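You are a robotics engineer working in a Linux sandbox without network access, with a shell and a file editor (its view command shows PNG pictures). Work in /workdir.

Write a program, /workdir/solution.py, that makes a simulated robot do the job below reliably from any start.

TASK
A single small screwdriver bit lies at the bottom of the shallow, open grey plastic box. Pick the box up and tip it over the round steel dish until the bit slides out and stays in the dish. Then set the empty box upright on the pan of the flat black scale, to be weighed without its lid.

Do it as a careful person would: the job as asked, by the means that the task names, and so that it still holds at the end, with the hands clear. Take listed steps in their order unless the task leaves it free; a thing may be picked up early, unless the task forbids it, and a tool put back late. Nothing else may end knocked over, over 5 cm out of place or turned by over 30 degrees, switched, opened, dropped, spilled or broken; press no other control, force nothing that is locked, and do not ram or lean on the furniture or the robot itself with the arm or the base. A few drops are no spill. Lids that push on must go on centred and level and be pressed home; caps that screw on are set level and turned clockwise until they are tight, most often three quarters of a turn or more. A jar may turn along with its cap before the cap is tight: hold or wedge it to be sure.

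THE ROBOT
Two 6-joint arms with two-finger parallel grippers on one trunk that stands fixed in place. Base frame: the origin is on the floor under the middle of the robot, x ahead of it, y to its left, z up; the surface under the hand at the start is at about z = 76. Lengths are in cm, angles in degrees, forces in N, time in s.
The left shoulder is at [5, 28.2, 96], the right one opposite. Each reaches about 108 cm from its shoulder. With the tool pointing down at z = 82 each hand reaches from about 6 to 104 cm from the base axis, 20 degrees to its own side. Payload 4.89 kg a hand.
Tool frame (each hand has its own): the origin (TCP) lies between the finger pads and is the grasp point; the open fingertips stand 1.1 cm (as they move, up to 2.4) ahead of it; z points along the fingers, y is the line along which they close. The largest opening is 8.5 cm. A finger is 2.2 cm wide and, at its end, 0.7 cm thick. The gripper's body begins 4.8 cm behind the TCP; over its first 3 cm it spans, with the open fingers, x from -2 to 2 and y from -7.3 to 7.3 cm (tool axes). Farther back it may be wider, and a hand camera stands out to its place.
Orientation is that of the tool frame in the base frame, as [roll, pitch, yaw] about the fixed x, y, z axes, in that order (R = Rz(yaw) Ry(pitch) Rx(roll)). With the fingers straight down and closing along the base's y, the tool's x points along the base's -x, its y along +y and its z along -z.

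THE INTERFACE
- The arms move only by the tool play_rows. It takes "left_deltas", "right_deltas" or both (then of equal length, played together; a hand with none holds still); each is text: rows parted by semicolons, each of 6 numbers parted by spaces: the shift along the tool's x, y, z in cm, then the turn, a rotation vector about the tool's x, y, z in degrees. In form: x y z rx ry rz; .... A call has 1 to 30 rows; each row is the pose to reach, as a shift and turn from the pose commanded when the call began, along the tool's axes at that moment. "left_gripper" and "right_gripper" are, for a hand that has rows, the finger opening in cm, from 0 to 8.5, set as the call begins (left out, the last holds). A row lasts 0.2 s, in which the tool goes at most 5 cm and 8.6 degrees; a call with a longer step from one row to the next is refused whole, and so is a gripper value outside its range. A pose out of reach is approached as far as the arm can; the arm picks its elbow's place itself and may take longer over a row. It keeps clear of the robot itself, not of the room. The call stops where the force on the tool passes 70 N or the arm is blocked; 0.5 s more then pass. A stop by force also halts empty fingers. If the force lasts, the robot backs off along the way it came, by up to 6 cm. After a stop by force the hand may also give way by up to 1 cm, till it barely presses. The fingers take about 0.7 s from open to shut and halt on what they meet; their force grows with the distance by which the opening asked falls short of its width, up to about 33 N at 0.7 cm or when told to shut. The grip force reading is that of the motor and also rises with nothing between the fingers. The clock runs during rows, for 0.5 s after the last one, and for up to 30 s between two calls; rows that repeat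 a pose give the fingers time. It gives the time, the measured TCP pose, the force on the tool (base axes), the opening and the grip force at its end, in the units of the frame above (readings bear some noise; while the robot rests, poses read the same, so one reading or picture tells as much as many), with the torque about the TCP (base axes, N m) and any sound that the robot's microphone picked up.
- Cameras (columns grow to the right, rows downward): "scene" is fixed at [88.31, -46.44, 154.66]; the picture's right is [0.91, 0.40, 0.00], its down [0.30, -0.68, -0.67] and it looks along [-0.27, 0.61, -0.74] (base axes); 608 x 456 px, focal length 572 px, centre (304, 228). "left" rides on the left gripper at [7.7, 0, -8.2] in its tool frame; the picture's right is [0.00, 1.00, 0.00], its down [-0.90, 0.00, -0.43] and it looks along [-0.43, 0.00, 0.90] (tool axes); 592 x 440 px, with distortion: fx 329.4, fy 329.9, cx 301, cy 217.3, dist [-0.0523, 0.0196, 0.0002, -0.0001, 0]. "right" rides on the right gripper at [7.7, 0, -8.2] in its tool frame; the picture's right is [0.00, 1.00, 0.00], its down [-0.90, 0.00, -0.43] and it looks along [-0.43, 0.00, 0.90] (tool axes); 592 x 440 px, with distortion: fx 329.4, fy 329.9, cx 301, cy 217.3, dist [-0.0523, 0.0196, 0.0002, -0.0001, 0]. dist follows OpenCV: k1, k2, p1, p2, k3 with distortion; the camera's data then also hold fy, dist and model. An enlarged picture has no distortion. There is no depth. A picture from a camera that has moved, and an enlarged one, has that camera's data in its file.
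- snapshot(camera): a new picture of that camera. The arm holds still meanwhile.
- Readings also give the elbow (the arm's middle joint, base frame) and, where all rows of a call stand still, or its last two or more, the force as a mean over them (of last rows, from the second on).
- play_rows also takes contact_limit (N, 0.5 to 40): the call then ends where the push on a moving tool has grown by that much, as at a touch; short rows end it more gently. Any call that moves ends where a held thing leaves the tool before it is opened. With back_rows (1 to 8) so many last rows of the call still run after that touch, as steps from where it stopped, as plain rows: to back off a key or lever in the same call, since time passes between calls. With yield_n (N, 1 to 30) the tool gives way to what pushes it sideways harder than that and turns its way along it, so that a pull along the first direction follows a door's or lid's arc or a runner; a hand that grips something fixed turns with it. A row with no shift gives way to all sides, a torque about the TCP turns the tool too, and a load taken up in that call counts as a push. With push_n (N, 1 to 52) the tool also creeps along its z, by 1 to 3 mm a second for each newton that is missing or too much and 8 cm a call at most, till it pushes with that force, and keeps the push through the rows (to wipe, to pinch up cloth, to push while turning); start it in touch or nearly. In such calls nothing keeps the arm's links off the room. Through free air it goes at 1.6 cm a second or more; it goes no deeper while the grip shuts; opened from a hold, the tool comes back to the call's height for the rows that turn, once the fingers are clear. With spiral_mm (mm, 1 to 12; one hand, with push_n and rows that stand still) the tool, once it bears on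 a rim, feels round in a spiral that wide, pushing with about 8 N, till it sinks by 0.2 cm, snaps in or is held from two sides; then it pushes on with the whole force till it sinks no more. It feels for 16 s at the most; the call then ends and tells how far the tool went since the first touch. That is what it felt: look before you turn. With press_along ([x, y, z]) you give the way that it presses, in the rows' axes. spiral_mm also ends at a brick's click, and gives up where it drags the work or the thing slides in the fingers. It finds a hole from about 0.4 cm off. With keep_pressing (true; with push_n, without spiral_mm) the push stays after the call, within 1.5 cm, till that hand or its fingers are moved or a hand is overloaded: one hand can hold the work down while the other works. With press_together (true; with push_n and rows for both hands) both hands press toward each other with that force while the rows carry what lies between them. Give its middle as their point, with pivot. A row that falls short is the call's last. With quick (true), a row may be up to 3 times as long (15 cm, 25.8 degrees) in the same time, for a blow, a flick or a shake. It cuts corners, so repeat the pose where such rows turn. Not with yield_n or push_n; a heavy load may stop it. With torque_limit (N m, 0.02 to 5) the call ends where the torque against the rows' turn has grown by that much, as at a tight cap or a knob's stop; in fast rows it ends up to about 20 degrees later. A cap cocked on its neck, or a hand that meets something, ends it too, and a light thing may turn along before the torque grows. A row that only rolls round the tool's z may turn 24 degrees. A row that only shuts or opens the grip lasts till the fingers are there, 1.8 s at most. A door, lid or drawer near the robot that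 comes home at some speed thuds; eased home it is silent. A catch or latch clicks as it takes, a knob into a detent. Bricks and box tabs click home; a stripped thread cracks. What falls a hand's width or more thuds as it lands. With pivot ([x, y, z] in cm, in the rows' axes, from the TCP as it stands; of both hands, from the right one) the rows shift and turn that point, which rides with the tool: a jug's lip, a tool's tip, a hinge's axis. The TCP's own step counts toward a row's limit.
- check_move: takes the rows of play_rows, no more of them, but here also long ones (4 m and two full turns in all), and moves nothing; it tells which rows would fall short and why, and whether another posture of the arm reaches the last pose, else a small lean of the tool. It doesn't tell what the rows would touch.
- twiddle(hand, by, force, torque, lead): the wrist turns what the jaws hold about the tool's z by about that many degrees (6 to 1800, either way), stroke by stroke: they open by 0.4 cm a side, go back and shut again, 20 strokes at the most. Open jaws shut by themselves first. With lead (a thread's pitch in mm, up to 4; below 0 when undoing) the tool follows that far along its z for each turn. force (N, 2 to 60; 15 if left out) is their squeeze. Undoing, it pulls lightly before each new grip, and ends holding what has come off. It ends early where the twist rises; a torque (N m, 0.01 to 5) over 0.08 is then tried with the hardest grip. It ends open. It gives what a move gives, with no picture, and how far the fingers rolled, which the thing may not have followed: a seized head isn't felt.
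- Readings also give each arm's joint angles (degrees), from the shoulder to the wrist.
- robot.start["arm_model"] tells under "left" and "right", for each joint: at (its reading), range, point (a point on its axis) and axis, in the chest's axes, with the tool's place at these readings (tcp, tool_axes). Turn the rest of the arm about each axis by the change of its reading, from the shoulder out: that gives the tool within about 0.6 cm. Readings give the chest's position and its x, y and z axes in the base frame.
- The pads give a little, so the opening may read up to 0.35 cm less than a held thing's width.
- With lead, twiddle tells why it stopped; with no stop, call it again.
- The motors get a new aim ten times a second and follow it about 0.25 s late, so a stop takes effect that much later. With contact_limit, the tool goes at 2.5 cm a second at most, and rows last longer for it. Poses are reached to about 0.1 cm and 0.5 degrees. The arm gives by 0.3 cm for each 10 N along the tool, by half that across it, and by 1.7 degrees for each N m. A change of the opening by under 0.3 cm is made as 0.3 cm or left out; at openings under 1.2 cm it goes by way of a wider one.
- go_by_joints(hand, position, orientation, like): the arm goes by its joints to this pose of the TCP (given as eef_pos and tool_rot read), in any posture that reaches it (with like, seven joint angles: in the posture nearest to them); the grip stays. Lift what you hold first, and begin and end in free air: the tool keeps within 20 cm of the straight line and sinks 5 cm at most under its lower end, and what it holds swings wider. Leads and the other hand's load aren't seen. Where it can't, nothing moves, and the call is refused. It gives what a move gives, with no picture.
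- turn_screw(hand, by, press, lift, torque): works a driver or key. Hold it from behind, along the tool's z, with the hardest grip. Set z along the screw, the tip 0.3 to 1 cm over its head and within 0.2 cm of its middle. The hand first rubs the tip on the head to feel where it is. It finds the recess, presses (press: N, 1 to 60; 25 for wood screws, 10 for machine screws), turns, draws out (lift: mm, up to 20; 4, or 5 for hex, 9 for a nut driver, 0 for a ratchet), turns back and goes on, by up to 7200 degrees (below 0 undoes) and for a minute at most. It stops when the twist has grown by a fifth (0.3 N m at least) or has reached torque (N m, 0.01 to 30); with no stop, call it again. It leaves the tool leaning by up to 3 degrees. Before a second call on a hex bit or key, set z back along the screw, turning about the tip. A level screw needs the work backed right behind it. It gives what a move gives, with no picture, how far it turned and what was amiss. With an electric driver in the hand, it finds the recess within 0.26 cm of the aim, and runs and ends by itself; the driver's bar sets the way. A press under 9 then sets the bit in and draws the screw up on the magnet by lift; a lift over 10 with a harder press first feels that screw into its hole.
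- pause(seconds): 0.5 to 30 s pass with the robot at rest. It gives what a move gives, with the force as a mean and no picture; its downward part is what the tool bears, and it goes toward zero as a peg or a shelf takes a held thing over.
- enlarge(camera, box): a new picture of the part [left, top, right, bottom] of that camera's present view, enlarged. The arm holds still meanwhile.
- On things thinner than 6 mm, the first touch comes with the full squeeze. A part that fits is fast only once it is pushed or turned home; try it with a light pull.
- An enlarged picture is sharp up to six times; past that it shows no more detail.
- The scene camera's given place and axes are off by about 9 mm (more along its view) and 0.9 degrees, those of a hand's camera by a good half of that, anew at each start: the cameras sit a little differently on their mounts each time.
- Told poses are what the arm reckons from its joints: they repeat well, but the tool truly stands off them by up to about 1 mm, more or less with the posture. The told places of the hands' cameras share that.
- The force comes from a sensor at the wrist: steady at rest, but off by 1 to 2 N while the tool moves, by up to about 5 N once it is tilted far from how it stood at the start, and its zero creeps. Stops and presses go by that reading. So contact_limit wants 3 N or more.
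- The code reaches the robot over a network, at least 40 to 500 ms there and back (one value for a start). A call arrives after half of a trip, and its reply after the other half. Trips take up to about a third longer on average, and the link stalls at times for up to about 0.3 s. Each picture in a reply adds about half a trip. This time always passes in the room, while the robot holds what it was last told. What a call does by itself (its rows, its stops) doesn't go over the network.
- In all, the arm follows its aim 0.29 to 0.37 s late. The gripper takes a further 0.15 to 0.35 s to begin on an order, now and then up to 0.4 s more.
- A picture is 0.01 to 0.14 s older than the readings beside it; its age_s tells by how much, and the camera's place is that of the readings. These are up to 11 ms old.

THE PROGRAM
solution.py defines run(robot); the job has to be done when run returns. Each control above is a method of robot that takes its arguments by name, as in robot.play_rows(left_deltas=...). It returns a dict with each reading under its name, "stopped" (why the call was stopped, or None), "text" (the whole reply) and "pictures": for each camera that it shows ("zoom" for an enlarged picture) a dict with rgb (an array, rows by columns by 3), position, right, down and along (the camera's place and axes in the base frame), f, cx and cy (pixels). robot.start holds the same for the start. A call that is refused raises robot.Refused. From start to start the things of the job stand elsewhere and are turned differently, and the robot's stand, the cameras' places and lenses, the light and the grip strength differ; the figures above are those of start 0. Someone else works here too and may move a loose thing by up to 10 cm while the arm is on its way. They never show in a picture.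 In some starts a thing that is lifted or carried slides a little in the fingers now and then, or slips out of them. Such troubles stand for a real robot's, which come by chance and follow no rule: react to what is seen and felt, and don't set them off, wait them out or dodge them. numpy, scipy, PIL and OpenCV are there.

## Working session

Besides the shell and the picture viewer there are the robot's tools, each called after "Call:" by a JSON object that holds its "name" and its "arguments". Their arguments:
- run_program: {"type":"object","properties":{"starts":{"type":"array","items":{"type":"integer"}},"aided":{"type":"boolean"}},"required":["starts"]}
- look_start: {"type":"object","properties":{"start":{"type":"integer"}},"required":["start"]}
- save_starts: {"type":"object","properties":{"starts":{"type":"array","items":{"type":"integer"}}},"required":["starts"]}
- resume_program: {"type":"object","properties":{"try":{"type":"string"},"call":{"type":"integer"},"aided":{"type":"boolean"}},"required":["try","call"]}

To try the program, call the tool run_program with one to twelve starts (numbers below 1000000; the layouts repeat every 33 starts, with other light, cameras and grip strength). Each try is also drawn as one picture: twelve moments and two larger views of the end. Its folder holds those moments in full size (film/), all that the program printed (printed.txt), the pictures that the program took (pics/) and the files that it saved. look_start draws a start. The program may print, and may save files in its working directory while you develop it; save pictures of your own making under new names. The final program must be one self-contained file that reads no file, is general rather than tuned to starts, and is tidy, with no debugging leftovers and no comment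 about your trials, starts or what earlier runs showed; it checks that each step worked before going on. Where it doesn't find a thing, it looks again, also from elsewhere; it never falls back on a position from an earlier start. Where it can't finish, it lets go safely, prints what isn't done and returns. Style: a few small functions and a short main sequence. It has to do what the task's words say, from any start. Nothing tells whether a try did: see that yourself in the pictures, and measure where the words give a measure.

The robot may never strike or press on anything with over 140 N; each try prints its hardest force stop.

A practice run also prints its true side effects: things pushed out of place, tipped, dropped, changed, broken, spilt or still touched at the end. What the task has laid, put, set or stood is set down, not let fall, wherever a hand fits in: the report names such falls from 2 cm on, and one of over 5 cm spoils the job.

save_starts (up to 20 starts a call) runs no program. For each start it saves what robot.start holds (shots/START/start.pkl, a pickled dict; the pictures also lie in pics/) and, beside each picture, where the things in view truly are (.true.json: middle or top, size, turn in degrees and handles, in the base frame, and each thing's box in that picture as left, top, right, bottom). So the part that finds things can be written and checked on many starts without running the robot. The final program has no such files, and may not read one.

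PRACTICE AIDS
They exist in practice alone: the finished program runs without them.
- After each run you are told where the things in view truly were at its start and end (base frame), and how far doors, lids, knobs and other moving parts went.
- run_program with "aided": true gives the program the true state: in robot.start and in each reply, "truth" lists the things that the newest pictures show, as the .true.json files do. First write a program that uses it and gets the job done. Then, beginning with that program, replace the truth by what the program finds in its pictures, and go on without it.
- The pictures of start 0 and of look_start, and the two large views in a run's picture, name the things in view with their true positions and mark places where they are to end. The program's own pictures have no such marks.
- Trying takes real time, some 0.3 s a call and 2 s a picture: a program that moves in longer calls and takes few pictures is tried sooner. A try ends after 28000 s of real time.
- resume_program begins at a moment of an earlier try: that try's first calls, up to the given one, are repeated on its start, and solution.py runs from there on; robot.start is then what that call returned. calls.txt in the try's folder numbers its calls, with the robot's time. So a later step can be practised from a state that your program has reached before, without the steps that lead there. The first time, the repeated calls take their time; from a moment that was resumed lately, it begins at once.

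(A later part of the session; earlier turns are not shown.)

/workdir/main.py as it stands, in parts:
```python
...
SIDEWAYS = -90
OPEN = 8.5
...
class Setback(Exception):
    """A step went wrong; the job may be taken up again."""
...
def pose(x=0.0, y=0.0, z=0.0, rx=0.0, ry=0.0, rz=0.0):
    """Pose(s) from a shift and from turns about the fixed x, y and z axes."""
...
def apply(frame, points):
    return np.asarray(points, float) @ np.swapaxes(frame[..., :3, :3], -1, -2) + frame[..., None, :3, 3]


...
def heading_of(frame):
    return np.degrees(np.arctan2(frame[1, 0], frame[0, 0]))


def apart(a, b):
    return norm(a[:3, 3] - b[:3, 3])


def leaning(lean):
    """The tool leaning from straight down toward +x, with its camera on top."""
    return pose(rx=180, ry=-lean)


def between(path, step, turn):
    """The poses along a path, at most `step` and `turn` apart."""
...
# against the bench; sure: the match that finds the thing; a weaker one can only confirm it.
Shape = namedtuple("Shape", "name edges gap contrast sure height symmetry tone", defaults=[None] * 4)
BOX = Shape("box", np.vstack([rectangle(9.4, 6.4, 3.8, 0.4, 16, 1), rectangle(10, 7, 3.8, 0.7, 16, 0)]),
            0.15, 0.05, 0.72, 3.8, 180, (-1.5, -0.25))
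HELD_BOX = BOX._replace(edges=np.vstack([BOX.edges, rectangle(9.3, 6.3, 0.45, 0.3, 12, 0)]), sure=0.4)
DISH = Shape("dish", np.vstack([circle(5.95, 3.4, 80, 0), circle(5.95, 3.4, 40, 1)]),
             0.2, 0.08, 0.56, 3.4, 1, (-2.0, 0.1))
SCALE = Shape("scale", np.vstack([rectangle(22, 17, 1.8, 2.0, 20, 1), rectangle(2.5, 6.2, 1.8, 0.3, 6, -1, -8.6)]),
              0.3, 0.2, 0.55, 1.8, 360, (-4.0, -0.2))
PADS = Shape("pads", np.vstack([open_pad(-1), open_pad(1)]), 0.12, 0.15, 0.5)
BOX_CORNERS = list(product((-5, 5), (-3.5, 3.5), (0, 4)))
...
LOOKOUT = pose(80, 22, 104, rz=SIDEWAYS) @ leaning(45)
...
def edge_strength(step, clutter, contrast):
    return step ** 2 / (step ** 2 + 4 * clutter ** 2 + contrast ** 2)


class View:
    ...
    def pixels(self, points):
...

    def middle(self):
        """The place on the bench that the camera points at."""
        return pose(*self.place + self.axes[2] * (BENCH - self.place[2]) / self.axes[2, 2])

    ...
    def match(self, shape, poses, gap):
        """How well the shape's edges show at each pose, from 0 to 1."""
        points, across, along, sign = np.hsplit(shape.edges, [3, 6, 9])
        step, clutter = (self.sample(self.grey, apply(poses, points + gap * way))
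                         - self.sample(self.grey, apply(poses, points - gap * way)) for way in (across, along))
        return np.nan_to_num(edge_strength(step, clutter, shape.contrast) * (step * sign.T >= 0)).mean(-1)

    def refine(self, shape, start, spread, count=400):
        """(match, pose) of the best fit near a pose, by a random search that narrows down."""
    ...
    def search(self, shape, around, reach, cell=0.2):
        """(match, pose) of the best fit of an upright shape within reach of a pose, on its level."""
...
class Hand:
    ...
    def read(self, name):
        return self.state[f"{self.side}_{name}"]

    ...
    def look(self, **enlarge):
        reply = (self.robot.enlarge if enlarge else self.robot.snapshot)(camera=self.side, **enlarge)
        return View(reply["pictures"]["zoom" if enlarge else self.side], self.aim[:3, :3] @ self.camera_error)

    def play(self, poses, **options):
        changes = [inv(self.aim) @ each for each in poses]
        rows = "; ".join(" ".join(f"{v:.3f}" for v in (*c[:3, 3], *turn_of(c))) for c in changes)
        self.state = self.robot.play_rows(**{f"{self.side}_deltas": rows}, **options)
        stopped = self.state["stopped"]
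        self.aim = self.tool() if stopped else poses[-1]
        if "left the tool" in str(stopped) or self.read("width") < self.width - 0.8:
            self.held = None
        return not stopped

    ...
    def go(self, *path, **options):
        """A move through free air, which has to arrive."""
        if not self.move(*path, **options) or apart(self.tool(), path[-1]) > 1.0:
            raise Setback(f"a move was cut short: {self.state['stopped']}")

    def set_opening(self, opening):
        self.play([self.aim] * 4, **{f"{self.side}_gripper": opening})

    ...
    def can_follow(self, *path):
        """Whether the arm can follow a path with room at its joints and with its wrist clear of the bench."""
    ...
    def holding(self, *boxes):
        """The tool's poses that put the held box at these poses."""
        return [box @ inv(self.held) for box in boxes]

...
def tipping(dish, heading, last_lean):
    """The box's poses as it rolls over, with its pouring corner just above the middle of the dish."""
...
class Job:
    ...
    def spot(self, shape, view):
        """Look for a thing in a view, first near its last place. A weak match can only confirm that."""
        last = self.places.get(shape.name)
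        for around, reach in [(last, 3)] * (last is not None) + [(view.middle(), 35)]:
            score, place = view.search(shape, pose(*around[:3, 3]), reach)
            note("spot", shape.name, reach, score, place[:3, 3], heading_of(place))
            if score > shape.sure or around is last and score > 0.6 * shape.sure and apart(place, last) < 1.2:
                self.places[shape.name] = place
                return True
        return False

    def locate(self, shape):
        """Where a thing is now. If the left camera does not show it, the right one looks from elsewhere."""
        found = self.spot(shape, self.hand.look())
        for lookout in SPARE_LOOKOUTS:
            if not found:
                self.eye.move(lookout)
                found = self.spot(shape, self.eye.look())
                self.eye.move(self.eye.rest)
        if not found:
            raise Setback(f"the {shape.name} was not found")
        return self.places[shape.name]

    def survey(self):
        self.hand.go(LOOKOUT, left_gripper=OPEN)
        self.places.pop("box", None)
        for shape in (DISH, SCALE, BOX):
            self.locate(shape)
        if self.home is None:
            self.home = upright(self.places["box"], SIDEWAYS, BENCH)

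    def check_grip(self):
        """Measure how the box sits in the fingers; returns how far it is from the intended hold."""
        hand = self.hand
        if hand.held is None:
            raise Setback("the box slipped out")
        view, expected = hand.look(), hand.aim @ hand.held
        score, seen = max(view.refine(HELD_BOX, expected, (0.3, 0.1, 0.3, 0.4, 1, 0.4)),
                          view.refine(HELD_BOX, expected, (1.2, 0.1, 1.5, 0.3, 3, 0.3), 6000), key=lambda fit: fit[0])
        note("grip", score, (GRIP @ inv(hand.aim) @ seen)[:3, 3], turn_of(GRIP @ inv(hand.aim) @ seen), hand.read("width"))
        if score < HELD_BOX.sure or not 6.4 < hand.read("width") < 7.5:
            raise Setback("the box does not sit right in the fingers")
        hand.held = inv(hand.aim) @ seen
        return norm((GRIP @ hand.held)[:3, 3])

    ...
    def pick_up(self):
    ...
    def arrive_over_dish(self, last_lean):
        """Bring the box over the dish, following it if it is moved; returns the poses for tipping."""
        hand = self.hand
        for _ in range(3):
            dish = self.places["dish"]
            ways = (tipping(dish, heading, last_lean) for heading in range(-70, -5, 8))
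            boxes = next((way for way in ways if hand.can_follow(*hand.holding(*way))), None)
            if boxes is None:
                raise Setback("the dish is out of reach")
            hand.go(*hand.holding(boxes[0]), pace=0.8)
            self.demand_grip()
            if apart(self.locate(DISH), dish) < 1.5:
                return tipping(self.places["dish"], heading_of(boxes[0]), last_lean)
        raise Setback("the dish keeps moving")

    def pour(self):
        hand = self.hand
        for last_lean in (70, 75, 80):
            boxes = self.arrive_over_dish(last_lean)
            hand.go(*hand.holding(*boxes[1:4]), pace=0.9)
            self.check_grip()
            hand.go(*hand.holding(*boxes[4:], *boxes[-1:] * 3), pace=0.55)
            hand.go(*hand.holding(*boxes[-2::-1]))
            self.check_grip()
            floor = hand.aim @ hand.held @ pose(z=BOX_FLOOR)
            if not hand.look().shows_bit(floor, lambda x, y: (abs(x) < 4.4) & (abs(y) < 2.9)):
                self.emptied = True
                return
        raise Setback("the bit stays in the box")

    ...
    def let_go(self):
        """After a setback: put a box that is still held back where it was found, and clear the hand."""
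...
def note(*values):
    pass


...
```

View /workdir/pics/v.jpg

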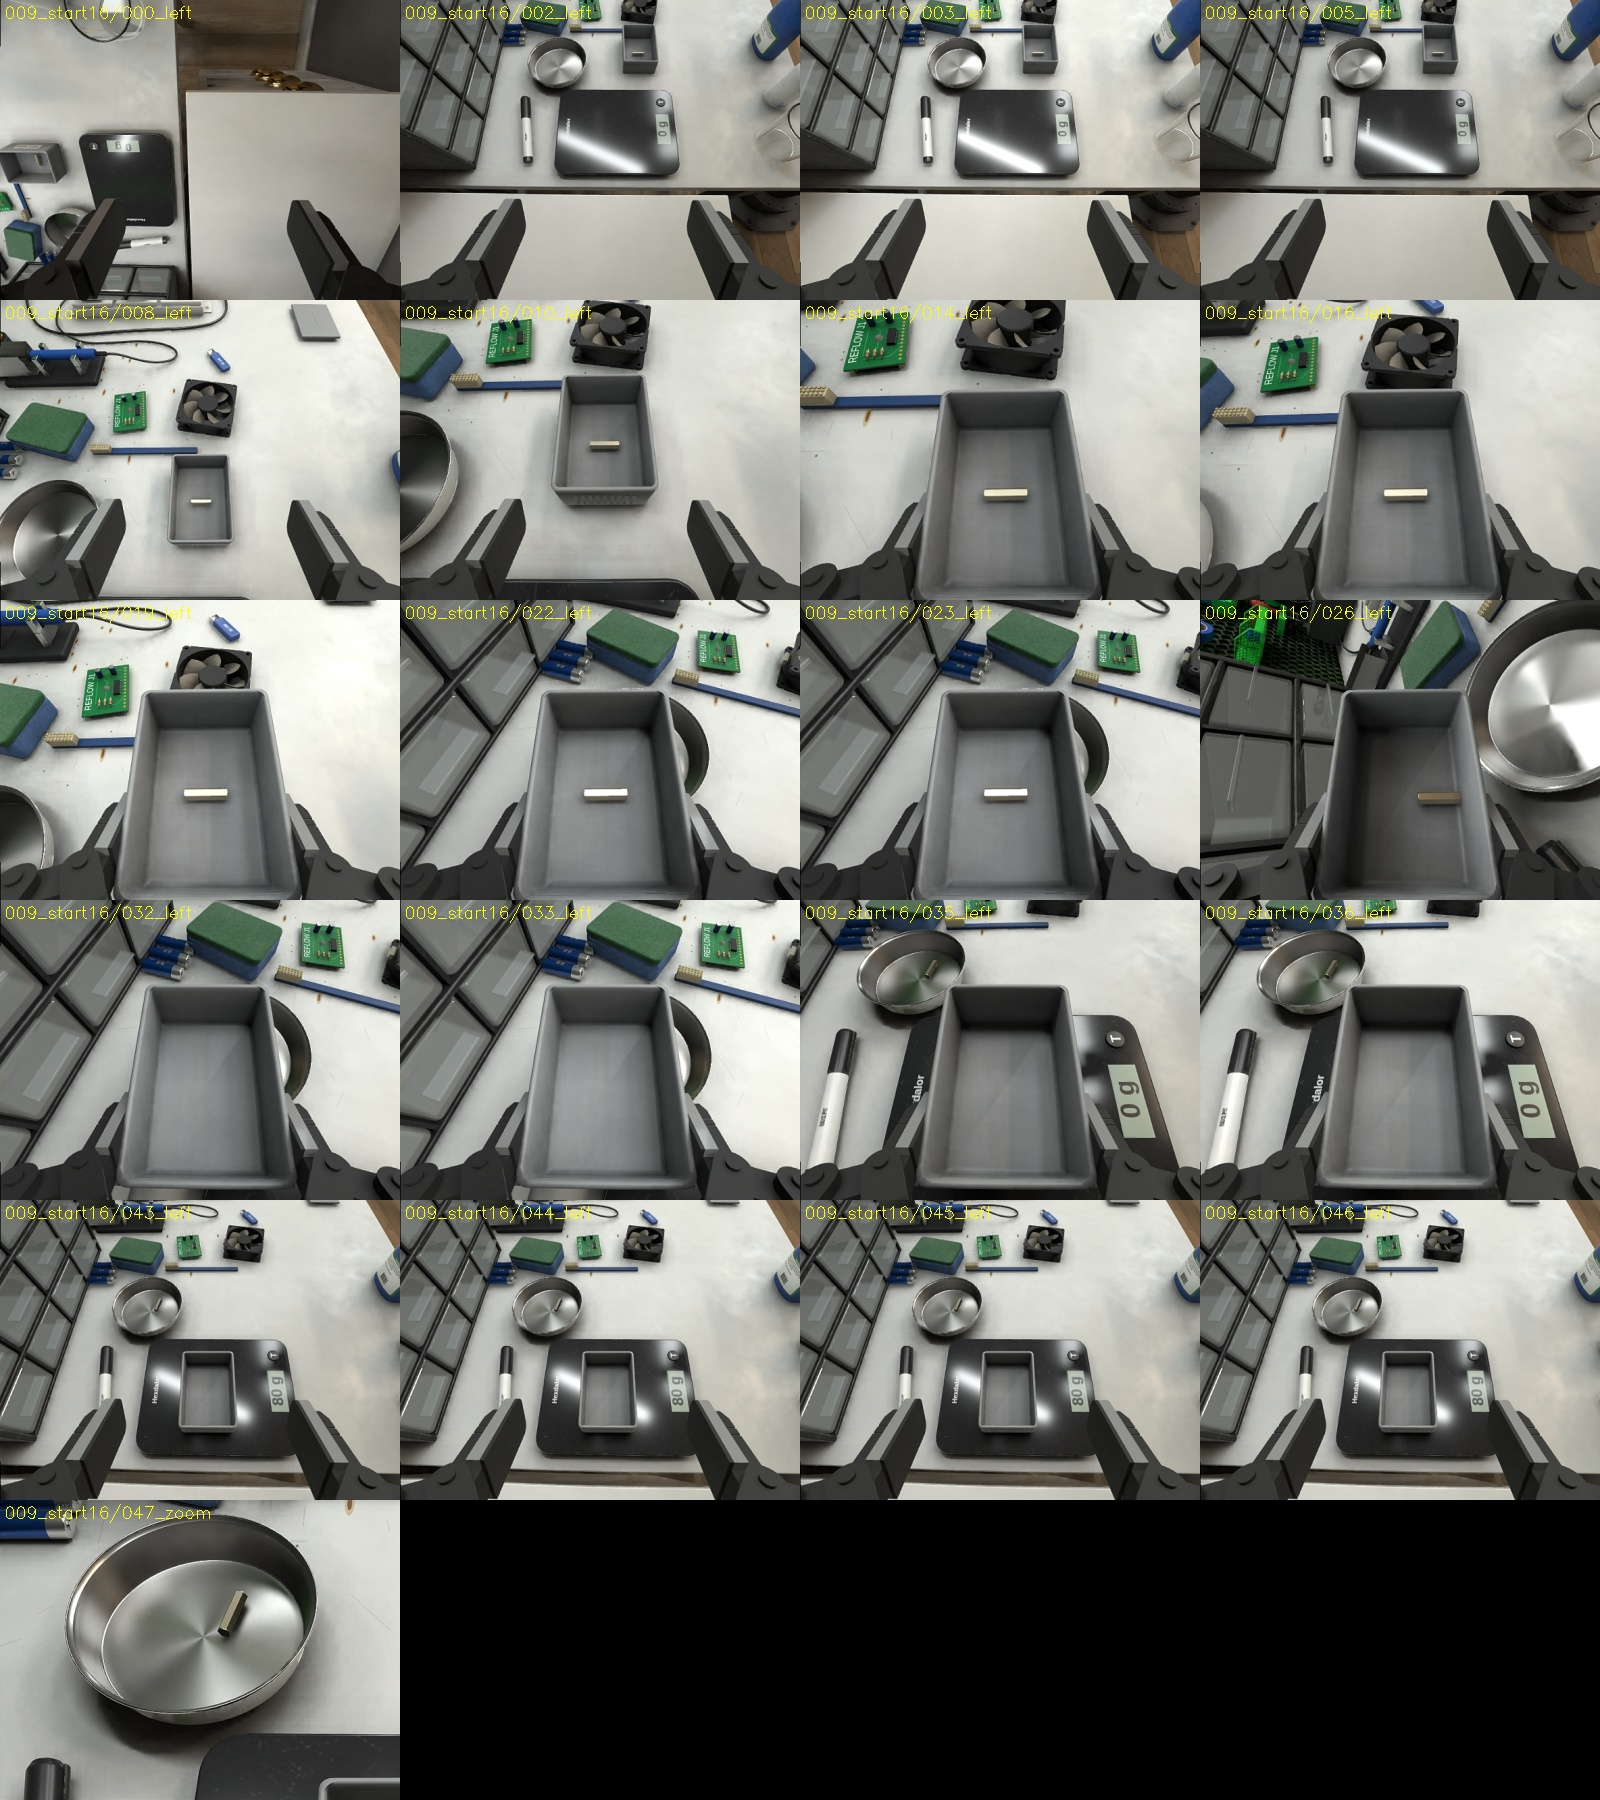

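```bash
cd /workdir && python3 - <<'E'
s=open('main.py').read()
def rep(a,b):
    global s
    assert s.count(a)==1,(s.count(a),a)
    s=s.replace(a,b)
rep('''    def middle(self):''','''    def hide(self, points):
        """Leave out the part of the picture that a solid with these corners covers."""
        cv2.fillConvexPoly(self.grey, cv2.convexHull(np.int32(self.pixels(points).T.copy())), np.nan)

    def middle(self):''')
rep('''        """How well the shape's edges show at each pose, from 0 to 1."""''','''        """How well the shape's edges show at each pose, from 0 to 1, as far as they are in sight."""''')
rep('''        return np.nan_to_num(edge_strength(step, clutter, shape.contrast) * (step * sign.T >= 0)).mean(-1)
''','''        strength = edge_strength(step, clutter, shape.contrast) * (step * sign.T >= 0)
        return np.nansum(strength, -1) / np.maximum(np.isfinite(strength).sum(-1), shape.in_sight * len(points))
''')
rep('''Shape = namedtuple("Shape", "name edges gap contrast sure height symmetry tone", defaults=[None] * 4)''',
'''Shape = namedtuple("Shape", "name edges gap contrast sure in_sight height symmetry tone", defaults=[None] * 3)''')
rep("0.15, 0.05, 0.72, 3.8,","0.15, 0.05, 0.72, 1.0, 3.8,")
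rep("0.2, 0.08, 0.56, 3.4,","0.2, 0.08, 0.55, 0.6, 3.4,")
rep("0.3, 0.2, 0.55, 1.8,","0.3, 0.2, 0.5, 0.5, 1.8,")
rep("0.12, 0.15, 0.5)","0.12, 0.15, 0.5, 1.0)")
rep('''    def play(self, poses''','''    def look_past(self):
        """A view with the fingers and what they hold left out."""
        view, half = self.look(), self.read("width") / 2
        for s in (-1, 1):
            view.hide(apply(self.aim, [(x, s * y, z) for x in (-1.2, 1.2) for y, z in
                                       ((half - 0.1, 1.6), (half + 0.9, 1.6), (half - 0.1, -4), (7.5, -4))]))
        if self.held is not None:
            view.hide(apply(self.aim @ self.held, np.multiply(BOX_CORNERS, 1.05)))
        return view

    def play(self, poses''')
rep('''        """Look for a thing in a view, first near its last place. A weak match can only confirm that."""
        last = self.places.get(shape.name)
        for around, reach in [(last, 3)] * (last is not None) + [(view.middle(), 35)]:
            score, place = view.search(shape, pose(*around[:3, 3]), reach)
            note("spot", shape.name, reach, score, place[:3, 3], heading_of(place))
            if score > shape.sure or around is last and score > 0.6 * shape.sure and apart(place, last) < 1.2:
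                self.places[shape.name] = place
                return True
        return False
''','''        """Look for a thing in a view, first at its last place, then all over the bench."""
        last = self.places.get(shape.name)
        score, place = (0, None) if last is None else view.refine(shape, last, (0.6, 0.6, 0, 0, 0, 2))
        if last is not None:
            note("again", shape.name, score, place[:3, 3], heading_of(place))
        if score < shape.sure:
            score, place = view.search(shape, view.middle(), 35)
            note("spot", shape.name, score, place[:3, 3], heading_of(place))
        if score >= shape.sure:
            flipped = last is not None and place[:3, 0] @ last[:3, 0] < 0
            self.places[shape.name] = place @ pose(rz=180 * flipped)
        return score >= shape.sure
''')
rep("self.spot(shape, self.hand.look())","self.spot(shape, self.hand.look_past())")
rep("self.spot(shape, self.eye.look())","self.spot(shape, self.eye.look_past())")
rep('''        score, seen = max(view.refine(HELD_BOX, expected, (0.3, 0.1, 0.3, 0.4, 1, 0.4)),
                          view.refine(HELD_BOX, expected, (1.2, 0.1, 1.5, 0.3, 3, 0.3), 6000), key=lambda fit: fit[0])
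''','''        score, seen = view.refine(HELD_BOX, expected, (1.0, 0.1, 1.3, 0, 0, 0), 3000)
''')
rep('''            hand.go(*hand.holding(boxes[0]), pace=0.8)
''','''            hand.go(*hand.holding(*boxes[:3]), pace=0.9)
''')
rep('''            hand.go(*hand.holding(*boxes[1:4]), pace=0.9)
            self.check_grip()
            hand.go(*hand.holding(*boxes[4:], *boxes[-1:] * 3), pace=0.55)
''','''            hand.go(*hand.holding(*boxes[2:], *boxes[-1:] * 3), pace=0.6)
''')
open('main.py','w').write(s)
E
cat > dev/stage.py <<'E'

# ---- staging: let the box fall on its way
import os as _os
_rng = np.random.default_rng(int.from_bytes(_os.urandom(4), 'little'))
def _drop(hand, path, f):
    poses = between([hand.aim, *path], 1, 3)
    hand.go(poses[int(f * (len(poses) - 1))])
    note('   STAGED drop at', f, (hand.aim @ hand.held)[:3, 3])
    hand.set_opening(7.7); hand.set_opening(0)
    hand.robot.snapshot(camera='scene'); hand.look()
    b = hand.robot.T['grey project box']; note('   STAGED lies', b['centre'], b['yaw'], b['tilt'], 'bit', hand.robot.T.get('screwdriver bit', {}).get('centre'))
    raise Setback('staged drop')
_arrive = Job.arrive_over_dish
_todo = [_rng.uniform(0.15, 0.9)]
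def _arrive2(self, lean):
    if _todo:
        hand = self.hand
        boxes = next(w for w in (tipping(self.places['dish'], h, lean) for h in range(-70, -5, 8)) if hand.can_follow(*hand.holding(*w)))
        _drop(hand, hand.holding(*boxes[:3]), _todo.pop())
    return _arrive(self, lean)
Job.arrive_over_dish = _arrive2
E
cat > dev/stage_look.py <<'E'
def _pick2(self):
    if not _todo: raise SystemError
    _pick(self)
_pick = Job.pick_up
def _run(robot):
    job = Job(robot); job.survey(); job.pick_up()
    try: job.pour()
    except Setback: pass
    c = robot.T['grey project box']['centre']
    job.let_go(); h = job.hand
    h.go(LOOKOUT, left_gripper=OPEN); h.look()
    for dx, dy, z, lean in ((-2, 5, 96, 35), (-6, -3, 98, 15)):
        h.go(pose(c[0] + dx, c[1] + dy, z, rz=SIDEWAYS) @ leaning(lean)); h.look()
E
cat main.py dev/wrap.py dev/stage.py dev/stage_look.py > solution.py
```

```text
(no output)
```

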